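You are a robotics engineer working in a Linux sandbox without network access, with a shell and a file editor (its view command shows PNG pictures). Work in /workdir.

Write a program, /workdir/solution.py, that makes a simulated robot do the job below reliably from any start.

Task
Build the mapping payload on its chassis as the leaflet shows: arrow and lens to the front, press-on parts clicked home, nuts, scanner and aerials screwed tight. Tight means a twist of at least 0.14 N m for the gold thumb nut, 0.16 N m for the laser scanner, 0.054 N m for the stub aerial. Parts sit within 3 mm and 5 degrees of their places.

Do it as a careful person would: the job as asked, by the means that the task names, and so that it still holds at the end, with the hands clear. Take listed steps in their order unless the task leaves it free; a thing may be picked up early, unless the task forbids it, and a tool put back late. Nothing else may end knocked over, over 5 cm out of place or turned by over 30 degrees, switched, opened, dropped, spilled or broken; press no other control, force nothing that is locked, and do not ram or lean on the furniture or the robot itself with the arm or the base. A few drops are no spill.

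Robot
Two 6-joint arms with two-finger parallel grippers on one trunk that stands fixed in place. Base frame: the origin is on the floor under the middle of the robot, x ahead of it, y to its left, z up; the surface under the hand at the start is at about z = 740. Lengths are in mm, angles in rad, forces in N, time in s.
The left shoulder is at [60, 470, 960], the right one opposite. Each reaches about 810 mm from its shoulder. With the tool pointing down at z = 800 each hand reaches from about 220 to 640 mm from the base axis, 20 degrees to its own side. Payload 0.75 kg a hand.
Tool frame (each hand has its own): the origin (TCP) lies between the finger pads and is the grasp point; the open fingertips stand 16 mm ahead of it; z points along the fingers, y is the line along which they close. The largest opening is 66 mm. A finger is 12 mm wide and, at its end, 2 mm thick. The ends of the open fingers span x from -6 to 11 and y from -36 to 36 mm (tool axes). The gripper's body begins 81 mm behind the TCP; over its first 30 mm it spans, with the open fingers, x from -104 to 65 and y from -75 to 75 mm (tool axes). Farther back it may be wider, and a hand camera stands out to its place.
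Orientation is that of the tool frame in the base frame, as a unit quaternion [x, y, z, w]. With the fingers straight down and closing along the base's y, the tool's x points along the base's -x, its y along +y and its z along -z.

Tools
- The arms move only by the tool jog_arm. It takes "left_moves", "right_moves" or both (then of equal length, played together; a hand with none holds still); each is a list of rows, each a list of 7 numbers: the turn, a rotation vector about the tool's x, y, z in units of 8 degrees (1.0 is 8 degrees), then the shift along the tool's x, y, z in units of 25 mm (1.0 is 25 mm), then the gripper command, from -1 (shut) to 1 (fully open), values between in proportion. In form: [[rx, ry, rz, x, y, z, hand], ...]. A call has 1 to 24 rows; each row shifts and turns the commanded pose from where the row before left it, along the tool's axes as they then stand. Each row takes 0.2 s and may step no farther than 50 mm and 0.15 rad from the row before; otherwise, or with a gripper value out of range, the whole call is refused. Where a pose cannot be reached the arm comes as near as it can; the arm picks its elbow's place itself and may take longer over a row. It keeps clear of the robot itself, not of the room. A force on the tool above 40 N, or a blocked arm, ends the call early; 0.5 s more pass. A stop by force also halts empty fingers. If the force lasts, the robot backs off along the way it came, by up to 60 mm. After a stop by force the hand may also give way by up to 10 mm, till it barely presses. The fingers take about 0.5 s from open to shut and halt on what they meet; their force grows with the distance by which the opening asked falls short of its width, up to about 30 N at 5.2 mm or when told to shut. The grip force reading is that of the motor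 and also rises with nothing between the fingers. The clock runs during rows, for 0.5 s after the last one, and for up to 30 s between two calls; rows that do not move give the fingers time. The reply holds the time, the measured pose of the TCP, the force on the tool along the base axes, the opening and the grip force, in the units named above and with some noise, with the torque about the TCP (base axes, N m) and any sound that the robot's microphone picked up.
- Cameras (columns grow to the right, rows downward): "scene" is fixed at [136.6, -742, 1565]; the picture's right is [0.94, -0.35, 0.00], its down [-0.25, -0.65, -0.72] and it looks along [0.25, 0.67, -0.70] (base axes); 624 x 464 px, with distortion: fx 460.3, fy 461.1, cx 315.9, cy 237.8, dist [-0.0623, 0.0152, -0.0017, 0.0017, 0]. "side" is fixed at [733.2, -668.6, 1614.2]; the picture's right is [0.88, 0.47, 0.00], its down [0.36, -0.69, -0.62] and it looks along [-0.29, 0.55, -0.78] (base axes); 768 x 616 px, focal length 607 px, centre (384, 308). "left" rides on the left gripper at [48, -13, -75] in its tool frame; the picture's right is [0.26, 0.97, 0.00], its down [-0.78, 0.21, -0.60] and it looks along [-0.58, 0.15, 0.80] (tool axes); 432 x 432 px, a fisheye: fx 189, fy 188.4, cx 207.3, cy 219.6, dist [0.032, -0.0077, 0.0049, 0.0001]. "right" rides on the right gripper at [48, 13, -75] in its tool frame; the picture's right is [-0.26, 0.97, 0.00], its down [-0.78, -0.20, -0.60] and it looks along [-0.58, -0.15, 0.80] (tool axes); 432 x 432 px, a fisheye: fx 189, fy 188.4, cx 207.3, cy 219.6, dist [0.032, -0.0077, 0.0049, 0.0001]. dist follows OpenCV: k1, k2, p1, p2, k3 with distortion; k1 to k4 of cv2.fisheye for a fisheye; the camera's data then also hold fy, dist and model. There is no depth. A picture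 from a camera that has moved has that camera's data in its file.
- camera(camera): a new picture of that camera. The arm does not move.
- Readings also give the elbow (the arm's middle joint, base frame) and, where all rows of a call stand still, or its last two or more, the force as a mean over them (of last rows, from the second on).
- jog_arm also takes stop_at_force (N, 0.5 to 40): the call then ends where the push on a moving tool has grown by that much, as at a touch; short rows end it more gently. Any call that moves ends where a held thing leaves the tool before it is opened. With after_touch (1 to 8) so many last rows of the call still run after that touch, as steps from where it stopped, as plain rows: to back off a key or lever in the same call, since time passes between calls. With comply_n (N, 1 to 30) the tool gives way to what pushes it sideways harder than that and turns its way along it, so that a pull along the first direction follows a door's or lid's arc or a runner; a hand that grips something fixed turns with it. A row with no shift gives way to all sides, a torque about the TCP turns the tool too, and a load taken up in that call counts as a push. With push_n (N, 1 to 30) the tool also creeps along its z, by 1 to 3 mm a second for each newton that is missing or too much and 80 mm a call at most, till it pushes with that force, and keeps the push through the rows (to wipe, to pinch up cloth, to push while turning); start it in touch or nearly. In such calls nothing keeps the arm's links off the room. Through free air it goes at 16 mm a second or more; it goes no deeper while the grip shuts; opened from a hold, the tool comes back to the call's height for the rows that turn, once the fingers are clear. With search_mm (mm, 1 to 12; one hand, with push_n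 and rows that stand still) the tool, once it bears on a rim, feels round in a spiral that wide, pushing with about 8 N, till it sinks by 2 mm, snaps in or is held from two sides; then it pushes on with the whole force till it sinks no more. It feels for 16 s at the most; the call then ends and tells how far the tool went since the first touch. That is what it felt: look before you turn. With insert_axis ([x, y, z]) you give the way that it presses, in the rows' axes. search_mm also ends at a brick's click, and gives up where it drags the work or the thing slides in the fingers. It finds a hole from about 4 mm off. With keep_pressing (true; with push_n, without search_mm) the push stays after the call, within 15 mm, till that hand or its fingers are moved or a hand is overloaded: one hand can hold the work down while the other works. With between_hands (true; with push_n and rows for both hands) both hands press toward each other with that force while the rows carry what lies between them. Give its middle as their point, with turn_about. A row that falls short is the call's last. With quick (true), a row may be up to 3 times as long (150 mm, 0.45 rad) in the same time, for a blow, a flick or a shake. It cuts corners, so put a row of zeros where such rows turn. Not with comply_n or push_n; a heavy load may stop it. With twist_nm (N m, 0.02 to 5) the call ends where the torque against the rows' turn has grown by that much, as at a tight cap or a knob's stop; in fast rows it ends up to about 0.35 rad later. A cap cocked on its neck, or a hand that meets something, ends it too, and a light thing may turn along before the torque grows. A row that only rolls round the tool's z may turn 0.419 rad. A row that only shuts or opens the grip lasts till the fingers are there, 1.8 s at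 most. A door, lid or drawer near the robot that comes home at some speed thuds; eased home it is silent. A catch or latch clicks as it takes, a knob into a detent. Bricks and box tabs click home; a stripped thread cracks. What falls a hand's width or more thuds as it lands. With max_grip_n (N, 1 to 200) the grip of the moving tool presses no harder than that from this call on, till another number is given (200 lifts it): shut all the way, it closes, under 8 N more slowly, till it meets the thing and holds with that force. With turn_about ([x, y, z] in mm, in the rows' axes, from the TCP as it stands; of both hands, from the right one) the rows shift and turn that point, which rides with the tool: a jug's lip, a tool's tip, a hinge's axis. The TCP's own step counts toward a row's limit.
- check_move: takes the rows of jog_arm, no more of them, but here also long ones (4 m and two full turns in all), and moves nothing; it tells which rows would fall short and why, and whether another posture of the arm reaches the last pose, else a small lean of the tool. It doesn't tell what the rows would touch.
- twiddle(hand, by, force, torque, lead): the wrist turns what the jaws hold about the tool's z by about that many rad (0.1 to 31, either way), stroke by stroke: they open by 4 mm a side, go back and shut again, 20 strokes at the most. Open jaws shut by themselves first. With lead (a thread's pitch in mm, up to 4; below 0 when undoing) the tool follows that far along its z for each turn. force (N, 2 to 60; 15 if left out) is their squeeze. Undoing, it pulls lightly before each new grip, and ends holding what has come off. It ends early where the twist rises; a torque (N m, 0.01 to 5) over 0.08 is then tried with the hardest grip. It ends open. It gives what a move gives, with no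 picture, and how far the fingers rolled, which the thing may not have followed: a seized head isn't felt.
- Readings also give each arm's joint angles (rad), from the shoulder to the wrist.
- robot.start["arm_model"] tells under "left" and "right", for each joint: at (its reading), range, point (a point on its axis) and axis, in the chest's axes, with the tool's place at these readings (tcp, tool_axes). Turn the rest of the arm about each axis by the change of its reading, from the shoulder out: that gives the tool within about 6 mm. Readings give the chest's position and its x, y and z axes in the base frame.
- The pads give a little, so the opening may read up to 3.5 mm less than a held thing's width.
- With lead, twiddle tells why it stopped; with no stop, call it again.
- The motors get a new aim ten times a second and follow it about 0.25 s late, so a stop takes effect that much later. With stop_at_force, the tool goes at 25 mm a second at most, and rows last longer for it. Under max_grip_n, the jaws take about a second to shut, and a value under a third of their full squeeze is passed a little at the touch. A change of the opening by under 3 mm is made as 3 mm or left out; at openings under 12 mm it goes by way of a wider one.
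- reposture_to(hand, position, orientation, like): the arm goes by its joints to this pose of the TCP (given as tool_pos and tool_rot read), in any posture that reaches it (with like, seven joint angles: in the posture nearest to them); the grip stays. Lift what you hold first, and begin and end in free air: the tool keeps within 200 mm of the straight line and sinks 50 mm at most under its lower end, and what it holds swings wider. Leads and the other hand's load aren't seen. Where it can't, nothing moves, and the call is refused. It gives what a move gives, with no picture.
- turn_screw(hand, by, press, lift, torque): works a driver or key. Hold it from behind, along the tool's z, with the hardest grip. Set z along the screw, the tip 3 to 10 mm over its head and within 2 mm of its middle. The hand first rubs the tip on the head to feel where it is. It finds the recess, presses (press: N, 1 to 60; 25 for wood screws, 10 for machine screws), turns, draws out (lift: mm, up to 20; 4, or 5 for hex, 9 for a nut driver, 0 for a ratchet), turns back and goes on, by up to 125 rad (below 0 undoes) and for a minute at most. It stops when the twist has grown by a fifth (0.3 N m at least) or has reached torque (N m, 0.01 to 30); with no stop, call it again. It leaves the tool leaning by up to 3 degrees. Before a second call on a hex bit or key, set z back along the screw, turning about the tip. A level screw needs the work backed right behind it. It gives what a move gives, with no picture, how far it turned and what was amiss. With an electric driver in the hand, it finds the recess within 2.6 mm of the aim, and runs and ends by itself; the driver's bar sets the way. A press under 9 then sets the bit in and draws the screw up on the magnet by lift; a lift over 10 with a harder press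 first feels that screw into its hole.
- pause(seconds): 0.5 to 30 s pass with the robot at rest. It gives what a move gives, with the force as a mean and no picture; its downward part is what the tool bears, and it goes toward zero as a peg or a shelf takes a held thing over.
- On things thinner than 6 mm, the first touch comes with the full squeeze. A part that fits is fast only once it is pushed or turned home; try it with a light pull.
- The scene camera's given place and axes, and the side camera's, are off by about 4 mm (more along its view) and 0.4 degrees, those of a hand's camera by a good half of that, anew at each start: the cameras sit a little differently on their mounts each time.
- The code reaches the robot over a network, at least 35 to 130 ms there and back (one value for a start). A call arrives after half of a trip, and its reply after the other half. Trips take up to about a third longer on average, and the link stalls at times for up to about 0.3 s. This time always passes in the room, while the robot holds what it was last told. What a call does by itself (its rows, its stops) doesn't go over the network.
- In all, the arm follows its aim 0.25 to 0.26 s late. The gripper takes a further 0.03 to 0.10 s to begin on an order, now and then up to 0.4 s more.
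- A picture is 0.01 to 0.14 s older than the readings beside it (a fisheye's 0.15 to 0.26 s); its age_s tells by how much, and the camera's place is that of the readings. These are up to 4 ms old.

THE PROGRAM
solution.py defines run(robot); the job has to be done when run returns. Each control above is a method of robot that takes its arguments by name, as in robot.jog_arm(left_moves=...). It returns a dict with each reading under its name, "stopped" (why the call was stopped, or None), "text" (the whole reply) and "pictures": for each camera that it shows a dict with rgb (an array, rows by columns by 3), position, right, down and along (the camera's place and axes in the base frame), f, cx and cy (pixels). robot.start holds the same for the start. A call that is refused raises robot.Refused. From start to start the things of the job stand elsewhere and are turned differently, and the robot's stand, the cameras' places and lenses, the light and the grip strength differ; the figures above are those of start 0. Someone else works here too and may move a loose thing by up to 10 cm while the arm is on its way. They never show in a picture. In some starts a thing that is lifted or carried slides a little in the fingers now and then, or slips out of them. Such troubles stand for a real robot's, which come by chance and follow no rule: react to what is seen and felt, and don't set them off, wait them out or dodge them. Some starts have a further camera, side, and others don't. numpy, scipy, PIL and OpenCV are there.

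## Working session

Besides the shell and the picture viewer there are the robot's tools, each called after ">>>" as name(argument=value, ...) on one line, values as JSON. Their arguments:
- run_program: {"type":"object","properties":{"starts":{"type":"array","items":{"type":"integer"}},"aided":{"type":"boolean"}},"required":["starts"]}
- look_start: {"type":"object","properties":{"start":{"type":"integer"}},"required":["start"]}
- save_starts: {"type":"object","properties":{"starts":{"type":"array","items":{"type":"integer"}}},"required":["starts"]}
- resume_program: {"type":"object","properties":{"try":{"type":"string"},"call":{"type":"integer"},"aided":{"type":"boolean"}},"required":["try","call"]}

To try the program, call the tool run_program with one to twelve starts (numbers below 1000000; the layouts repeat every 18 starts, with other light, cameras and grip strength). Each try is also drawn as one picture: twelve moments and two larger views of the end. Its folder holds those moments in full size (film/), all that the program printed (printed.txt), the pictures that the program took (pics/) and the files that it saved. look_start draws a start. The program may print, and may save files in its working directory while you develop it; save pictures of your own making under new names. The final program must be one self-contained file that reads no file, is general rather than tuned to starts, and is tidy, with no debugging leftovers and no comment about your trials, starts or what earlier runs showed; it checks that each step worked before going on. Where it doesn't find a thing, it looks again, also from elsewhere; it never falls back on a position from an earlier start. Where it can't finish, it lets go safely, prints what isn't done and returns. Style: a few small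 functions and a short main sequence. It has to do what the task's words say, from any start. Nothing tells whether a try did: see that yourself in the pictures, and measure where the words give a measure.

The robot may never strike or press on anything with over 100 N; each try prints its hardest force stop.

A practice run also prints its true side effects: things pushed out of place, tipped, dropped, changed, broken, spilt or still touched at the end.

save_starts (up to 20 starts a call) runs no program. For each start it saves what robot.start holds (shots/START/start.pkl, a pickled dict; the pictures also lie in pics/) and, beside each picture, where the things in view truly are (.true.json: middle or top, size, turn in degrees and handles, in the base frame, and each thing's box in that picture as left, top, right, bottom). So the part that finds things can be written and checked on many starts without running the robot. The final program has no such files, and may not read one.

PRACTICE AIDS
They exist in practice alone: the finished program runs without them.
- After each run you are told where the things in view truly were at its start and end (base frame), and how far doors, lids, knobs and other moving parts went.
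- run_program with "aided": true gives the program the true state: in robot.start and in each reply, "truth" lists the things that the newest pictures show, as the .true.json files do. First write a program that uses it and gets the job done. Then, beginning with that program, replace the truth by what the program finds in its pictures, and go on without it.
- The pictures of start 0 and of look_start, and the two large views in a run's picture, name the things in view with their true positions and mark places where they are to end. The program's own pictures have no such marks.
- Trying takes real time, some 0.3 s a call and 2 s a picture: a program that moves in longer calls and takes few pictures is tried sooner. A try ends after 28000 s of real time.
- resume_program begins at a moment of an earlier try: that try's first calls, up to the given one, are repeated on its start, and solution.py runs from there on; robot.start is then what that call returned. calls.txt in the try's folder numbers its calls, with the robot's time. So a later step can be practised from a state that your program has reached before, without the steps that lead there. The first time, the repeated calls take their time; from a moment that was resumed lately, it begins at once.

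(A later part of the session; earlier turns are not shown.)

```bash
cd /workdir && ls && wc -l src/*.py
```

```text
a1.py
a2.py
a3.py
an0.py
base0.py
build.py
dev.py
dims
dims_mount_left.npy
dims_mount_right.npy
e1.py
e2.py
e3.py
e4.py
e5.py
e6.py
fitall.py
g1.py
g2.py
g3.py
g4.py
g5.py
g6.py
g7.py
geo.py
handm.py
harness.py
k1.pkl
k1.py
k2.py
leaf.py
leaf2.py
lg.py
pics
plot.py
pm.py
q.py
runs
shots
show.py
show1.py
solution.py
src
start0
t1.py
t2.py
t3.py
t4.py
t5.py
t6.py
v
  202 src/a_geometry.py
  143 src/b_parts.py
  177 src/c_camera.py
  145 src/d_arm.py
  235 src/e_world.py
  242 src/g_plan.py
   97 src/h_skills.py
  181 src/i_handle.py
 1422 total
```

```bash
cd /workdir && cat src/a_geometry.py src/b_parts.py
```

```text
import collections
import functools
import itertools

import cv2
import numpy as np
from scipy.spatial import ConvexHull, cKDTree
from scipy.spatial.transform import Rotation

cv2.setNumThreads(1)

# ----------------------------------------------------------------------------
# Rigid motions: poses are 4 x 4 matrices in mm, small motions are (shift, turn)
# ----------------------------------------------------------------------------

UP = np.array([0.0, 0.0, 1.0])
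TABLE_Z = 740.0


def shift(x=0.0, y=0.0, z=0.0):
    pose = np.eye(4)
    pose[:3, 3] = x, y, z
    return pose


def turn(axis, degrees):
    i, j = {"x": (1, 2), "y": (2, 0), "z": (0, 1)}[axis]
    pose = np.eye(4)
    pose[i, i] = pose[j, j] = np.cos(np.radians(degrees))
    pose[j, i] = np.sin(np.radians(degrees))
    pose[i, j] = -pose[j, i]
    return pose


def inverse(pose):
    out = np.eye(4)
    out[:3, :3] = pose[:3, :3].T
    out[:3, 3] = -pose[:3, 3] @ pose[:3, :3]
    return out


def carry(pose, points):
    return np.asarray(points) @ pose[:3, :3].T + pose[:3, 3]


def motion(step):
    pose = shift(*step[:3])
    pose[:3, :3] = cv2.Rodrigues(np.array(step[3:], float))[0]
    return pose


def nudged(pose, step):
    """The pose shifted, and turned about its own origin, along the base axes."""
    out = motion(step)
    out[:3, :3] = out[:3, :3] @ pose[:3, :3]
    out[:3, 3] += pose[:3, 3]
    return out


def difference(start, end):
    """The step that nudges start into end."""
    spin = Rotation.from_matrix(end[:3, :3] @ start[:3, :3].T).as_rotvec()
    return np.r_[end[:3, 3] - start[:3, 3], spin]


def norm(vectors):
    return np.linalg.norm(vectors, axis=-1)


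def unit(vectors):
    return vectors / (norm(vectors)[..., None] + 1e-12)


def heading(vector):
    return np.degrees(np.arctan2(vector[1], vector[0]))


def wrapped(degrees, period=360.0):
    return (degrees + period / 2) % period - period / 2


# ----------------------------------------------------------------------------
# Shapes: every thing is a union of convex solids
# ----------------------------------------------------------------------------

class Solid:
    """The convex hull of some points, with a paint (red, green, blue, gloss)."""

    def __init__(self, points, paint):
        self.points, self.paint = np.array(points, float), np.array(paint, float)
        hull = ConvexHull(self.points)
        _, first, face = np.unique(hull.equations.round(4) + 0.0, axis=0, return_index=True, return_inverse=True)
        self.planes = hull.equations[first]
        i, k = np.nonzero(face[:, None] < face[hull.neighbors])
        self.edges = np.stack([hull.simplices[i, (k + 1) % 3], hull.simplices[i, (k + 2) % 3]], 1)
        self.sides = hull.equations[np.stack([i, hull.neighbors[i, k]], 1), :3]
        self.centre = (self.points.min(0) + self.points.max(0)) / 2
        self.radius = norm(self.points - self.centre).max()

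    def at(self, pose):
        return Solid(carry(pose, self.points), self.paint)


def span(size):
    return size if isinstance(size, tuple) else (-size / 2, size / 2)


def box(x, y, z, paint):
    """Each measure is a (from, to) pair, or a length about zero."""
    return Solid(list(itertools.product(span(x), span(y), span(z))), paint)


def ring(radius, count, x=0.0, y=0.0):
    angles = np.arange(count) * 2 * np.pi / count
    return np.c_[x + radius * np.cos(angles), y + radius * np.sin(angles)]


def lathe(profile, paint, x=0.0, y=0.0, count=20):
    """A solid of revolution about z from (radius, height) pairs."""
    return Solid([(*p, z) for radius, z in profile for p in ring(radius, count, x, y)], paint)


def rod(diameter, z, paint, x=0.0, y=0.0, count=16):
    return lathe([(diameter / 2, z[0]), (diameter / 2, z[1])], paint, x, y, count)


def ball(diameter, z, paint):
    angles = np.radians(np.arange(-80, 81, 20))
    return lathe([(0.503 * diameter * np.cos(a), z + 0.503 * diameter * np.sin(a)) for a in angles], paint)


def mark(outline, z, paint):
    """A flat convex figure printed on a level face."""
    return Solid([(*p, z + 0.05) for p in outline] + [(*np.mean(outline, 0), z - 0.5)], paint)


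def oblong(x, y):
    return list(itertools.product(span(x), span(y)))


class Shape:
    def __init__(self, *groups):
        self.solids = [s for group in groups for s in (group if isinstance(group, list) else [group])]
        self.points = np.vstack([s.points for s in self.solids])
        starts = np.cumsum([0] + [len(s.points) for s in self.solids])
        self.edges = np.vstack([s.edges + start for s, start in zip(self.solids, starts)])
        self.sides = np.vstack([s.sides for s in self.solids])
        self.owner = np.concatenate([[i] * len(s.edges) for i, s in enumerate(self.solids)])
        self.sharp = (self.sides[:, 0] * self.sides[:, 1]).sum(1) < 0.77
        self.centres = np.array([s.centre for s in self.solids])
        self.radii = np.array([s.radius for s in self.solids])
        self.paints = np.array([s.paint for s in self.solids])
        self.low, self.high = self.points.min(0), self.points.max(0)
        self.centre = (self.low + self.high) / 2
        self.radius = norm(self.points - self.centre).max()

    def distance(self, points):
        """About how far each point lies outside the shape; below zero inside."""
        found = np.full(len(points), 50.0)
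        near = norm(points[:, None] - self.centres) < self.radii + 15
        for i in np.flatnonzero(near.any(0)):
            planes = self.solids[i].planes
            found[near[:, i]] = np.minimum(found[near[:, i]], (points[near[:, i]] @ planes[:, :3].T + planes[:, 3]).max(1))
        return found

    def skin(self):
        """Points a few mm apart along the edges."""
        a, b = self.points[self.edges[:, 0]], self.points[self.edges[:, 1]]
        points = np.vstack([np.linspace(p, q, int(norm(p - q) / 3) + 2) for p, q in zip(a, b)])
        outermost = np.argsort(-norm(points - self.centre))
        return points[outermost[np.unique((points[outermost] / 2.5).round(), axis=0, return_index=True)[1]]]

    def cast(self, eye, rays):
        """For each ray from eye: the distance to the first face, its solid and its normal."""
        depth, solid, normal = np.full(len(rays), np.inf), np.full(len(rays), -1), np.zeros((len(rays), 3))
        offsets = self.centres - eye
        reach = (offsets ** 2).sum(1) - self.radii ** 2
        passes = rays @ offsets.T > np.where(reach > 0, np.sqrt(np.abs(reach)), -np.inf)
        for i in np.flatnonzero(passes.any(0)):
            chosen, planes = np.flatnonzero(passes[:, i]), self.solids[i].planes
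            rate = rays[chosen] @ planes[:, :3].T + 1e-12
            cross = -(planes[:, :3] @ eye + planes[:, 3]) / rate
            entries = np.where(rate < 0, cross, -np.inf)
            face, entry = entries.argmax(1), entries.max(1)
            hit = (entry > 0) & (entry < np.where(rate > 0, cross, np.inf).min(1)) & (entry < depth[chosen])
            chosen = chosen[hit]
            depth[chosen], solid[chosen], normal[chosen] = entry[hit], i, planes[face[hit], :3]
        return depth, solid, normal

    def outline(self, eye, spacing):
        """Points on the creases and rims that face eye, spacing rad apart: their edges and places on them."""
        a, b = self.points[self.edges[:, 0]], self.points[self.edges[:, 1]]
        facing = np.einsum("ijk,ik->ij", self.sides, eye - a) > 0
        shown = np.flatnonzero((facing[:, 0] != facing[:, 1]) | (facing[:, 0] & self.sharp))
        lengths = norm(unit(a[shown] - eye) - unit(b[shown] - eye)) / spacing
        ends = np.cumsum(lengths)
        ticks = np.arange(0.5, ends[-1])
        index = np.searchsorted(ends, ticks)
        return shown[index], (ends[index] - ticks) / lengths[index]


# ----------------------------------------------------------------------------
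# The things of the job. A part's frame lies in the middle of its underside and
# is square to the chassis once the part is built in; the front is -x.
# ----------------------------------------------------------------------------

TABLE, ANYTHING = (150, 185, 160, 0.2), (120, 120, 120, 1.0)
GREY, STEEL, BLACK, HOLE = (112, 115, 110, 0.35), (150, 152, 150, 0.6), (42, 45, 42, 0.4), (25, 25, 22, 0.5)
WHITE, GOLD, YELLOW, BEIGE = (215, 222, 210, 0.2), (150, 130, 55, 0.45), (190, 165, 80, 0.3), (200, 200, 165, 0.25)
RED, WINE, ORANGE, WOOD = (165, 50, 46, 0.3), (105, 24, 22, 0.5), (205, 120, 75, 0.25), (125, 108, 68, 0.25)
BLUE, NAVY, LAMINATE, SLATE = (52, 88, 165, 0.25), (55, 68, 80, 0.3), (48, 72, 55, 0.4), (80, 84, 81, 0.35)

PLATE_Z = 26.0
DAMPER_PINS = [(x, y) for y in (96, -96) for x in (19, -19)]
POSTS = [(-56, 112, 34), (-56, -112, 62)]
AERIAL_STUDS = [(58, 62), (58, -62)]
DECK_STUDS = (56, -56)


def pocket(x, y, size, lengths, z, wall, paint):
    """Four walls round an opening of the given size."""
    sides = [box((size[0] / 2, size[0] / 2 + wall), lengths[1], z, paint).at(turn("z", a)) for a in (0, 180)]
    ends = [box(lengths[0], (size[1] / 2, size[1] / 2 + wall), z, paint).at(turn("z", a)) for a in (0, 180)]
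    return [solid.at(shift(x, y)) for solid in sides + ends]


def chassis_shape():
    fittings = (
        [rod(4.4, (0, 5.8), STEEL, x, y, 10) for x, y in DAMPER_PINS]
        + [rod(d, z, GOLD, x, y, 12) for x, y in AERIAL_STUDS for d, z in ((11.7, (0, 3.7)), (6, (3.7, 11)))]
        + [rod(7.5, (0, height), BLACK, x, y, 12) for x, y, height in POSTS]
        + [rod(3, (height, height + 4.5), STEEL, x, y, 8) for x, y, height in POSTS]
        + pocket(-54, 0, (12.8, 34.8), (12.8, 34.8), (0, 11.7), 3.1, RED)
        + [box((-68, 69), 243.4, (-3.5, 0), GREY)])
    return Shape([solid.at(shift(z=PLATE_Z)) for solid in fittings], box((-80, 79), 269.4, (0, 8), STEEL))


def deck_shape():
    return Shape(
        box(58, 212, (0, 3), STEEL), [rod(4.6, (3, 61.6), STEEL, 0, y, 10) for y in DECK_STUDS],
        pocket(0, 0, (46, 71.2), (31.8, 21), (3, 7.6), 2.8, BLACK), mark(oblong((14, 19), 50), 3, YELLOW),
        pocket(0, 79, (23, 20.8), (17.9, 16.5), (3, 7.5), 2.5, ORANGE),
        pocket(0, -78, (25, 23), (19.8, 17.9), (3, 7.5), 2.5, WHITE),
        [mark(ring(3.9, 12, x, y), 3, ANYTHING) for x, y in DAMPER_PINS])


def board_shape():
    return Shape(
        box(45, 70, (0, 6.4), LAMINATE), box(23.8, 23.8, (6.4, 9.3), WHITE),
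        [box(28, (y - 5, y + 5), (6.4, 9.3), BLACK) for y in (26, -26)], [rod(3.1, (9.3, 16), STEEL, 0, y, 8) for y in (26, -26)],
        [mark(oblong((x - 2, x + 2), (y - 3, y + 3)), 7.7, BEIGE) for x in (18, -18) for y in (-30, -10, 10, 30)])


def sink_shape():
    tabs = [box((20.4, 22.8), (y - 3, y + 3), (2.4, 17.3), WINE).at(turn("z", a)) for y in (15, -15) for a in (0, 90, 180, 270)]
    return Shape(box(45.6, 62, (0, 2.4), WINE), box(39.3, 39.5, (2.4, 13.3), WINE), tabs,
                 [mark(ring(2.2, 10, 0, y), 2.4, ANYTHING) for y in (26, -26)])


def camera_shape():
    forward = shift(-12, 0, 18) @ turn("y", -90)
    return Shape(box(23.6, 21, (0, 29.6), WHITE), [rod(d, z, BLACK).at(forward) for d, z in ((17, (0, 9)), (18.3, (9, 16.1)))])


def sensor_shape():
    arrow = [mark([(-8.4, 0), (0.2, 6), (0.2, -6)], 19.5, WHITE), mark(oblong((0.2, 7.4), 4.4), 19.5, WHITE)]
    return Shape(box(21.5, 19.6, (0, 19.5), ORANGE), arrow)


def bridge_shape():
    return Shape(box(47.8, 132, (42.2, 45.5), NAVY), rod(9.4, (45.5, 53), STEEL),
                 [rod(14.3, (0, 42.2), NAVY, 0, y) for y in DECK_STUDS], [mark(ring(2.9, 10, 0, y), 45.5, HOLE) for y in DECK_STUDS])


SHAPES = {
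    "chassis": chassis_shape(), "deck": deck_shape(), "board": board_shape(), "heat sink": sink_shape(),
    "camera": camera_shape(), "motion sensor": sensor_shape(), "bridge": bridge_shape(),
    "damper": Shape(rod(13.4, (0, 3.2), BLUE), ball(16, 8, BLUE), rod(13.4, (12.7, 16), BLUE), rod(6.5, (16, 21.2), BLUE, count=12),
                    mark(ring(2.5, 10), 0, HOLE).at(turn("x", 180))),
    "fan": Shape(box(39.6, 39.6, (0, 9.8), BLACK), mark(ring(6.8, 16), 10.3, WHITE)),
    "nut": Shape(rod(20, (3.1, 12.3), GOLD, count=24), rod(11, (0, 3.1), GOLD), mark(ring(2.6, 10), 12.3, HOLE)),
    "scanner": Shape(rod(56, (0, 18.3), STEEL, count=36), rod(51.4, (18.3, 41.4), HOLE, count=36),
                     lathe([(27.4, 41.4), (27.4, 48.1), (24.9, 51)], SLATE, count=36)),
    "marker": Shape(ball(16, 13, (190, 195, 185, 0.25)), rod(9, (0, 6), BLACK)),
    "drive": Shape(box(11, 33.6, (0, 43.7), RED), mark(oblong((21.3, 36.7), 27.5), 5.5, WHITE).at(turn("y", -90))),
    "aerial": Shape(rod(13.5, (0, 9.2), GOLD, count=12), lathe([(6.65, 9.2), (6.65, 38.6), (5.2, 41)], BLACK, count=12),
                    lathe([(5.2, 41), (4.15, 75.4), (2.6, 77)], BLACK, count=12)),
}


@functools.lru_cache(None)
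def squashed_damper(gap):
    return Shape([solid.at(np.diag([1, min((gap + 1.3) / 16, 1), 1, 1])) for solid in SHAPES["damper"].solids])


# The turn about z after which a part looks the same again; 0 for round ones.
SYMMETRY = {"damper": 0, "nut": 0, "scanner": 0, "marker": 0, "aerial": 0, "fan": 90, "board": 180, "heat sink": 180, "bridge": 180}

# Parts that come lying on their side: their pose over a spot of the table.
LYING = {
    "damper": shift(-8, 0, 8) @ turn("y", 90),
    "camera": shift(0, -15, 11) @ turn("x", -90),
    "drive": shift(-22, 0, 6) @ turn("y", 90),
}

# The hand, in its tool frame.
TIP, PAD = np.array([4.0, 0.0, 16.0]), np.array([4.0, 0.0, 11.0])
MOUNT = {side: shift(47.65, 12.6 * sign, -74.65) for side, sign in (("left", -1), ("right", 1))}
MOUNT["left"][:3, :3] = Rotation.from_matrix([[0.2562, -0.7755, -0.577], [0.9666, 0.2055, 0.153], [0, -0.597, 0.8023]]).as_matrix()
MOUNT["right"][:3, :3] = MOUNT["left"][:3, :3] * [[-1, 1, 1], [1, -1, -1], [-1, 1, 1]]


def finger_piece(outline, y):
    """A piece of a finger from its outline in x and z; the finger tapers toward its tip."""
    return Solid([(x, np.sign(y) * (abs(y) + np.interp(z, (-55, -38.2, 16), face)), z) for x, z in outline
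                  for face in ((6.7, 5, -0.34), (24.4, 22.4, 0.8))], BLACK)


@functools.lru_cache(None)
def fingers_shape(gap):
    """The fingers as a camera sees them."""
    knuckle = [(21.9 + 6.9 * np.cos(a), -50.3 + 6.9 * np.sin(a)) for a in np.radians(np.arange(-90, 46, 22.5))]
    outlines = [
        [(-0.4, 16), (9.2, 16), (2.2, 1.2), (-11, -38.2), (-20.6, -38.2)],
        [(-11, -38.2), (-20.6, -38.2), (-26.9, -55.2), (-16.7, -55.2)],
        [(-0.4, 16), (9.2, 16), (20.2, -38.2), (10, -38.2), (2.2, 1.2)],
        [(20.2, -38.2), (10, -38.2), (14.2, -46.2)] + knuckle,
        oblong((-17.3, 22.1), (-79.6, -55.2))]
    return Shape([finger_piece(outline, y) for outline in outlines for y in (gap / 2 + 1e-3, -gap / 2 - 1e-3)],
                 box((-25, 17.4), 150, (-98, -76.2), BLACK))


@functools.lru_cache(None)
def hand_shape(side, gap):
    """All the room that a hand takes up."""
    outlines = [[(-1, 16), (9.5, 16), (20.5, -38.2), (-21, -38.2)], [(20.5, -38.2), (-21, -38.2), (30, -50), (-28, -55), (25, -76), (-20, -76)]]
    camera = [(20, -84), (20, -98), (38, -76), (56, -68), (68, -82), (52, -97)]
    bracket = [(-104, -97), (-112, -124), (-70, -142), (-30, -132), (-30, -110)]
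    return Shape([finger_piece(outline, y) for outline in outlines for y in (gap / 2 + 1e-3, -gap / 2 - 1e-3)],
                 box((-24, 24), 152, (-100, -74), BLACK), rod(80, (-225, -128), BLACK, count=8),
                 Solid([(x, MOUNT[side][1, 3] + y, z) for x, z in camera for y in (-12, 12)], BLACK),
                 Solid([(x, y, z) for x, z in bracket for y in (-23, 23)], BLACK))
```

```bash
cd /workdir && cat src/c_camera.py src/d_arm.py
```

```text
# ----------------------------------------------------------------------------
# Pictures, and how the edges of known shapes are found in them
# ----------------------------------------------------------------------------

class Picture:
    def __init__(self, data):
        self.pose = shift(*data["position"])
        self.pose[:3, :3] = Rotation.from_matrix(np.c_[data["right"], data["down"], data["along"]]).as_matrix()
        self.focal = np.array([data["f"], data.get("fy", data["f"])], float)
        self.middle = np.array([data["cx"], data["cy"]], float)
        self.dist = np.array(data.get("dist", [0] * 5), float)
        self.fisheye = data.get("model") == "fisheye"
        self.rgb = self.balanced(np.asarray(data["rgb"], np.float32))
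        self.smooth = cv2.GaussianBlur(self.rgb, (0, 0), 0.6)

    def slopes(self):
        """The colour steps of broad edges, to the right and downward."""
        return np.gradient(5.5 * cv2.GaussianBlur(self.rgb, (0, 0), 2), axis=(1, 0))

    @staticmethod
    def balanced(rgb):
        """The picture scaled so that the table has its usual green."""
        coarse = cv2.resize(rgb, None, fx=0.25, fy=0.25, interpolation=cv2.INTER_AREA).reshape(-1, 3)
        coarse = coarse[coarse[:, 1] > 50]
        green = (2 * coarse[:, 1] - coarse[:, 0] - coarse[:, 2]) / coarse[:, 1] if len(coarse) else np.zeros(0)
        if len(green) < 50 or np.percentile(green, 97) < 0.08:
            return rgb
        table = np.median(coarse[green > 0.7 * np.percentile(green, 97)], 0)
        return rgb * (np.array(TABLE[:3]) / table).astype(np.float32)

    def project(self, points):
        """Pixels of points given in the base frame."""
        x, y, z = np.moveaxis((points - self.pose[:3, 3]) @ self.pose[:3, :3], -1, 0)
        if self.fisheye:
            radius = np.hypot(x, y) + 1e-9
            angle = np.arctan2(radius, z)
            scale = angle * np.polyval([*self.dist[::-1], 1], angle ** 2) / radius
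            return np.stack([x * scale, y * scale], -1) * self.focal + self.middle
        z = np.maximum(z, 0.5 * np.hypot(x, y) + 1e-6)
        return self.distorted(x / z, y / z) * self.focal + self.middle

    def distorted(self, x, y):
        k1, k2, p1, p2, k3 = self.dist
        r2 = x * x + y * y
        gain = np.polyval([k3, k2, k1, 1], r2)
        return np.stack([x * gain + 2 * p1 * x * y + p2 * (r2 + 2 * x * x),
                         y * gain + 2 * p2 * x * y + p1 * (r2 + 2 * y * y)], -1)

    def rays(self, pixels):
        """Unit directions of pixels in the base frame."""
        seen = (np.asarray(pixels, float) - self.middle) / self.focal
        if self.fisheye:
            radius = angle = norm(seen) + 1e-9
            for _ in range(6):
                angle = radius / np.polyval([*self.dist[::-1], 1], angle ** 2)
            local = np.concatenate([seen * (np.sin(angle) / radius)[..., None], np.cos(angle)[..., None]], -1)
        else:
            ideal = seen.copy()
            for _ in range(6):
                ideal += seen - self.distorted(ideal[..., 0], ideal[..., 1])
            local = unit(np.concatenate([ideal, np.ones_like(ideal[..., :1])], -1))
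        return local @ self.pose[:3, :3].T

    def shows(self, pixels, margin=3):
        size = np.array(self.rgb.shape[1::-1]) - 1
        inside = ((pixels > margin) & (pixels < size - margin)).all(-1)
        return inside & (norm(pixels - self.middle) < 216 - margin) if self.fisheye else inside

    def colours(self, pixels, image=None):
        """Colours at pixels given as an array of rows by columns by 2."""
        image = self.smooth if image is None else image
        return cv2.remap(image, pixels.astype(np.float32), None, cv2.INTER_LINEAR, borderMode=cv2.BORDER_REPLICATE)


def cast(scene, eye, rays):
    """What rays meet among (shape, pose) pairs: distance, index in scene (-1: table), solid, normal, paint."""
    depth, thing, solid = np.full(len(rays), np.inf), np.full(len(rays), -1), np.full(len(rays), -1)
    normal, paint = np.tile(UP, (len(rays), 1)), np.tile(np.array(TABLE, float), (len(rays), 1))
    spot = eye + rays * ((TABLE_Z - eye[2]) / np.minimum(rays[:, 2:], -1e-3))
    paint[(spot[:, 0] > 900) | (spot[:, 0] < 170) | (np.abs(spot[:, 1]) > 640)] = ANYTHING
    for i, (shape, pose) in enumerate(scene):
        offset = carry(pose, shape.centre) - eye
        reach = offset @ offset - shape.radius ** 2
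        chosen = np.flatnonzero(rays @ offset > (np.sqrt(reach) if reach > 0 else -np.inf))
        if len(chosen):
            found, index, face = shape.cast(carry(inverse(pose), eye), rays[chosen] @ pose[:3, :3])
            hit = found < depth[chosen]
            chosen = chosen[hit]
            depth[chosen], thing[chosen], solid[chosen] = found[hit], i, index[hit]
            normal[chosen], paint[chosen] = face[hit] @ pose[:3, :3].T, shape.paints[index[hit]]
    return depth, thing, solid, normal, paint


def lit(paint, normal):
    """The colour that a paint takes on a face under light from above."""
    return paint[..., :3] * (0.68 + 0.32 * normal[..., 2:])


class Edges:
    """The edges that one thing of a scene should show in a picture."""

    def __init__(self, picture, scene, index, most=350):
        shape, pose = scene[index]
        self.picture, eye, pixel = picture, picture.pose[:3, 3], 1 / picture.focal[0]
        edge, along = shape.outline(carry(inverse(pose), eye), 1.5 * pixel)
        a, b = shape.points[shape.edges[edge, 0]], shape.points[shape.edges[edge, 1]]
        self.edge, self.along, self.points, self.tangents = edge, along, a + (b - a) * along[:, None], unit(b - a)
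        self.keep(picture.shows(picture.project(carry(pose, self.points))))
        self.keep(thinned(len(self.points), 3 * most))
        sight = carry(pose, self.points) - eye
        across = unit(np.cross(self.tangents @ pose[:3, :3].T, sight)) * 0.35 * pixel
        rays = unit(np.vstack([unit(sight) + across, unit(sight) - across]))
        depth, thing, solid, normal, paint = (x.reshape(2, -1, *x.shape[1:]) for x in cast(scene, eye, rays))
        slack = 2 + 4 * pixel * norm(sight)
        own = (thing == index) & (solid == shape.owner[self.edge]) & (np.abs(depth - norm(sight)) < slack)
        alike = (paint[0] == paint[1]).all(1) & ((normal[0] * normal[1]).sum(1) > 0.85)
        self.sides = lit(paint, normal).swapaxes(0, 1)
        self.gloss = paint[..., 3].T * np.where(thing >= 0, 1.3 - 0.3 * normal[..., 2], 1).T
        self.keep(own.any(0) & (depth > norm(sight) - slack).all(0) & ~alike)
        self.keep(thinned(len(self.points), most))

    def keep(self, chosen):
        for name, value in vars(self).items():
            if isinstance(value, np.ndarray):
                setattr(self, name, value[chosen])

    def placed(self, pose):
        """Base points, pixels, normals in the picture, and pixels across the edge for each mm of shift."""
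        points, eye = carry(pose, self.points), self.picture.pose[:3, 3]
        tangents = self.tangents @ pose[:3, :3].T
        across = unit(np.cross(tangents, points - eye))
        pixels, ahead, aside = self.picture.project(points + 0.1 * np.stack([0 * across, tangents, across]))
        normals = unit((ahead - pixels)[:, ::-1] * [1, -1])
        gain = ((aside - pixels) * normals).sum(1, keepdims=True) * 10
        return points, pixels, normals * np.sign(gain), across * np.abs(gain)

    def likeness(self, steps):
        """How well colour steps (points by anything by 3) suit the paints on the two sides, from 0 to 1."""
        spread = self.sides * self.gloss[..., None]
        expected = self.sides[:, 0] - self.sides[:, 1]
        floor = 6 + 0.1 * norm(expected) + 60 * (self.gloss.max(1) >= 1)
        metric = np.linalg.inv(spread.swapaxes(1, 2) @ spread + floor[:, None, None] ** 2 * np.eye(3))
        pull = metric @ expected[..., None]
        square, mixed = ((steps @ metric) * steps).sum(-1), (steps @ pull)[..., 0]
        scale = np.clip(mixed / (square + 1e-9), 0.8, 2.5)
        misfit = scale ** 2 * square - 2 * scale * mixed + (expected * pull[..., 0]).sum(1, keepdims=True)
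        power = (steps ** 2).sum(-1)
        return power / (power + 20 ** 2) / (1 + misfit / 5) ** 2

    def search(self, pixels, normals, reach):
        """Up to four edges of the picture near each point: their offsets in pixels and their likeness."""
        offsets = np.arange(-reach - 1, reach + 1.1, 0.5)
        line = pixels[:, None] + offsets[:, None] * normals[:, None]
        aside = 0.8 * normals[:, None, ::-1] * [1, -1]
        profile = sum(self.picture.colours(line + k * aside) for k in (-1, 0, 1)) / 3
        steps = 3 * (profile[:, 2:] - profile[:, :-2])
        size = norm(steps)
        before, here, after = size[:, :-2], size[:, 1:-1], size[:, 2:]
        weight = self.likeness(steps[:, 1:-1]) * ((here > before) & (here >= after))
        place = offsets[2:-2] + 0.25 * (after - before) / np.maximum(2 * here - before - after, 1e-3)
        best = np.argsort(-weight / (1 + (offsets[2:-2] / reach) ** 2), 1)[:, :4]
        weight = np.take_along_axis(weight, best, 1)
        return np.where(weight > 0, np.take_along_axis(place, best, 1), 0), weight


def thinned(count, most):
    return np.linspace(0, count - 1, min(count, most)).astype(int)


def matched(places, weights, expected, width):
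    """The likeliest offset of each edge point and the trust in it, given a spread of width pixels."""
    odds = weights * np.exp(-0.5 * ((places - expected[:, None]) / width) ** 2)
    total = odds.sum(1)
    return (odds * places).sum(1) / (total + 1e-12), total / (total + 0.25)


# ----------------------------------------------------------------------------
# The arms: six joints each, counted the same way on both sides
# ----------------------------------------------------------------------------

SHOULDER = {"left": np.array([60.0, 470.0, 960.0]), "right": np.array([60.0, -470.0, 960.0])}
UPPER_ARM, FOREARM, HAND = np.array([59.5, 0.0, 300.0]), 300.0, 199.8
LINKS = [(0, 0, 0), (0, 0, 0), UPPER_ARM, (0, 0, FOREARM), (0, 0, 0), (0, 0, 0)]
AXES = "zyyzyz"
MASSES = [(1, 0.79, (20, 0, 206)), (2, 0.73, (0, 0, 187)), (5, 0.87, (-9, 0, 105))]
LOWEST = np.array([-2.0, -1.2, 0.42, -2.4, 0.2, -2.9])
HIGHEST = np.array([2.0, 1.17, 2.9, 2.4, 2.0, 2.9])
STIFFNESS = np.array([145.0, 160.0, 340.0, 55.0, 100.0, 10.0])


def frames(side, joints):
    """The frames of the six joints, then that of the tool."""
    out = [shift(*SHOULDER[side])]
    for link, axis, angle in zip(LINKS, AXES, np.degrees(joints)):
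        out.append(out[-1] @ shift(*link) @ turn(axis, angle))
    return out[1:] + [out[-1] @ shift(z=HAND)]


def tool_pose(side, joints):
    return frames(side, joints)[-1]


def jacobian(side, joints, point):
    """The shift of a point on the tool, and its turn, for each joint's turn."""
    chain = frames(side, joints)
    axes = np.array([frame[:3, "xyz".index(axis)] for frame, axis in zip(chain, AXES)])
    return np.c_[np.cross(axes, point - np.array(chain)[:6, :3, 3]), axes].T


def weight_torques(side, joints):
    chain = frames(side, joints)
    return sum(-9.81e-3 * mass * jacobian(side, joints, carry(chain[link], centre))[2] * (np.arange(6) <= link)
               for link, mass, centre in MASSES)


def solve(side, poses):
    """The joints, elbow up, for any number of tool poses; the arm is straight where it falls short."""
    x, y, z = np.moveaxis(poses[..., :3, 3] - HAND * poses[..., :3, 2] - SHOULDER[side], -1, 0)
    upper, crook = norm(UPPER_ARM), np.arctan2(UPPER_ARM[0], UPPER_ARM[2])
    bend = np.arccos(np.clip((x * x + y * y + z * z - upper ** 2 - FOREARM ** 2) / (2 * upper * FOREARM), -1, 1))
    waist = np.arctan2(y, x)
    rise = np.arctan2(np.hypot(x, y), z) - np.arctan2(FOREARM * np.sin(bend), upper + FOREARM * np.cos(bend))
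    forearm = Rotation.from_euler("ZY", np.stack([waist, rise + bend], -1).reshape(-1, 2)).as_matrix()
    wrist = forearm.reshape(*x.shape, 3, 3).swapaxes(-1, -2) @ poses[..., :3, :3]
    return np.stack([waist, rise - crook, bend + crook, np.arctan2(wrist[..., 1, 2], wrist[..., 0, 2]),
                     np.arccos(np.clip(wrist[..., 2, 2], -1, 1)), np.arctan2(wrist[..., 2, 1], -wrist[..., 2, 0])], -1)


def leeway(joints):
    """How far the joints are from the nearest limit."""
    return np.minimum(joints - LOWEST, HIGHEST - joints).min(-1)


class Arm:
    """An arm as its motors read it. Its soft joints trail their aim; the lag is learnt and aimed off."""

    def __init__(self, robot, side):
        self.robot, self.side, self.sounds = robot, side, []
        self.read(robot.start)
        self.opening = 66.0
        self.goal, self.way = self.joints.copy(), np.zeros(6)
        self.lag = np.c_[[0, 17, 5.3, 2, 1.5, 0], [2.5, 16.5, 6.2, 7, 4.5, 8]] / 1000
        self.aim = self.aimed(self.joints, self.way)
        self.anchor()
        self.lag_doubt = np.tile(np.diag([0.004, 0.002]) ** 2, (6, 1, 1))

    def read(self, reply):
        sign = 1 if self.side == "right" else -1
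        steps = np.delete(reply[f"{self.side}_joint angles"], 2) * [sign, 1, 1, sign, 1, sign]
        tool = tool_pose(self.side, steps)
        slope = jacobian(self.side, steps, tool[:3, 3])[:3]
        miss = np.array(reply[f"{self.side}_tool_pos"]) - tool[:3, 3]
        self.joints = steps + slope.T @ np.linalg.solve(slope @ slope.T + 150 ** 2 * np.eye(3), miss)
        self.gap = reply[f"{self.side}_finger_gap"]
        self.force = np.array(reply.get(f"{self.side}_mean force", reply[f"{self.side}_force"]))
        self.torque = np.array(reply[f"{self.side}_ft_torque"])
        self.reply = reply
        self.sounds += [reply["heard"]] if reply.get("heard") else []

    def send(self, aims, **options):
        """Aims the joints at each of aims in turn, a row each or more where the step is long."""
        rows, pose = [], tool_pose(self.side, self.aim)
        for aim in aims:
            whole = difference(pose, tool_pose(self.side, aim))
            count = int(max(norm(whole[:3]) / 42, norm(whole[3:]) / 0.13, np.abs(aim - self.aim).max() / 0.2)) + 1
            for joints in np.linspace(self.aim, aim, count + 1)[1:]:
                onward = tool_pose(self.side, joints)
                step = difference(np.eye(4), inverse(pose) @ onward)
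                rows.append([*(step[3:] / np.radians(8)).tolist(), *(step[:3] / 25).tolist(), float(self.opening / 33 - 1)])
                pose = onward
            self.aim = np.array(aim)
        for first in range(0, len(rows), 24):
            self.read(self.robot.jog_arm(**{f"{self.side}_moves": rows[first:first + 24]}, **options))
            if self.reply["stopped"]:
                self.aim = self.joints.copy()
                break

    def aimed(self, joints, way):
        """The aim that brings the joints to rest there, each coming the given way."""
        return joints - self.lag[:, 0] + self.lag[:, 1] * way

    def follow(self, path, pace=0.1, rest=1, free=True):
        """Leads the joints through free air along path, easing in and out, and learns from where they stop."""
        path = np.array([self.joints, *path])
        lengths = np.r_[0, np.cumsum(np.abs(np.diff(path, axis=0) * [1.5, 1.5, 1.2, 0.7, 0.8, 0.6]).max(1) + 1e-9)]
        marks = lengths[-1] * (1 - np.cos(np.linspace(0, np.pi, int(lengths[-1] / pace) + 3))) / 2
        points = np.stack([np.interp(marks, lengths, column) for column in path.T], 1)
        aims = []
        for before, point in zip(points, points[1:]):
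            self.way = np.where(np.abs(point - before) > 1e-4, np.sign(point - before), self.way)
            aims.append(self.aimed(point, self.way))
        self.send(aims + aims[-1:] * rest)
        self.goal = path[-1]
        if np.abs(self.aim - self.joints).max() > 0.08:
            self.aim = self.aimed(self.joints, 0)
            self.anchor()
        elif free and not self.reply["stopped"]:
            self.learn(path[0], lengths[-1])

    def learn(self, start, travel):
        """Updates each joint's middle lag and its friction from where it came to rest."""
        for j, way in enumerate(self.way):
            doubt, slope = self.lag_doubt[j], np.array([1, -way])
            doubt += np.diag([0.006, 0.002]) ** 2 * min(travel + 0.03, 1.0)
            miss = self.joints[j] - self.aim[j] - self.lag[j] @ slope
            if abs(self.joints[j] - start[j]) > 0.001:
                gain = doubt @ slope / (slope @ doubt @ slope + 0.002 ** 2)
                self.lag[j] += gain * miss
                doubt -= np.outer(gain, slope @ doubt)

    def grip(self, opening, **options):
        self.opening = float(np.clip(opening, 0, 66))
        self.send([self.aim] * 2, **options)



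    def anchor(self):
        """Tells the arm its aim outright, which the rows only ever change by steps."""
        pose, sign = tool_pose(self.side, self.aim), 1 if self.side == "right" else -1
        self.read(self.robot.reposture_to(hand=self.side, position=pose[:3, 3].tolist(), orientation=Rotation.from_matrix(pose[:3, :3]).as_quat().tolist(),
                                          like=np.insert(self.aim * [sign, 1, 1, sign, 1, sign], 2, 0).tolist()))
```

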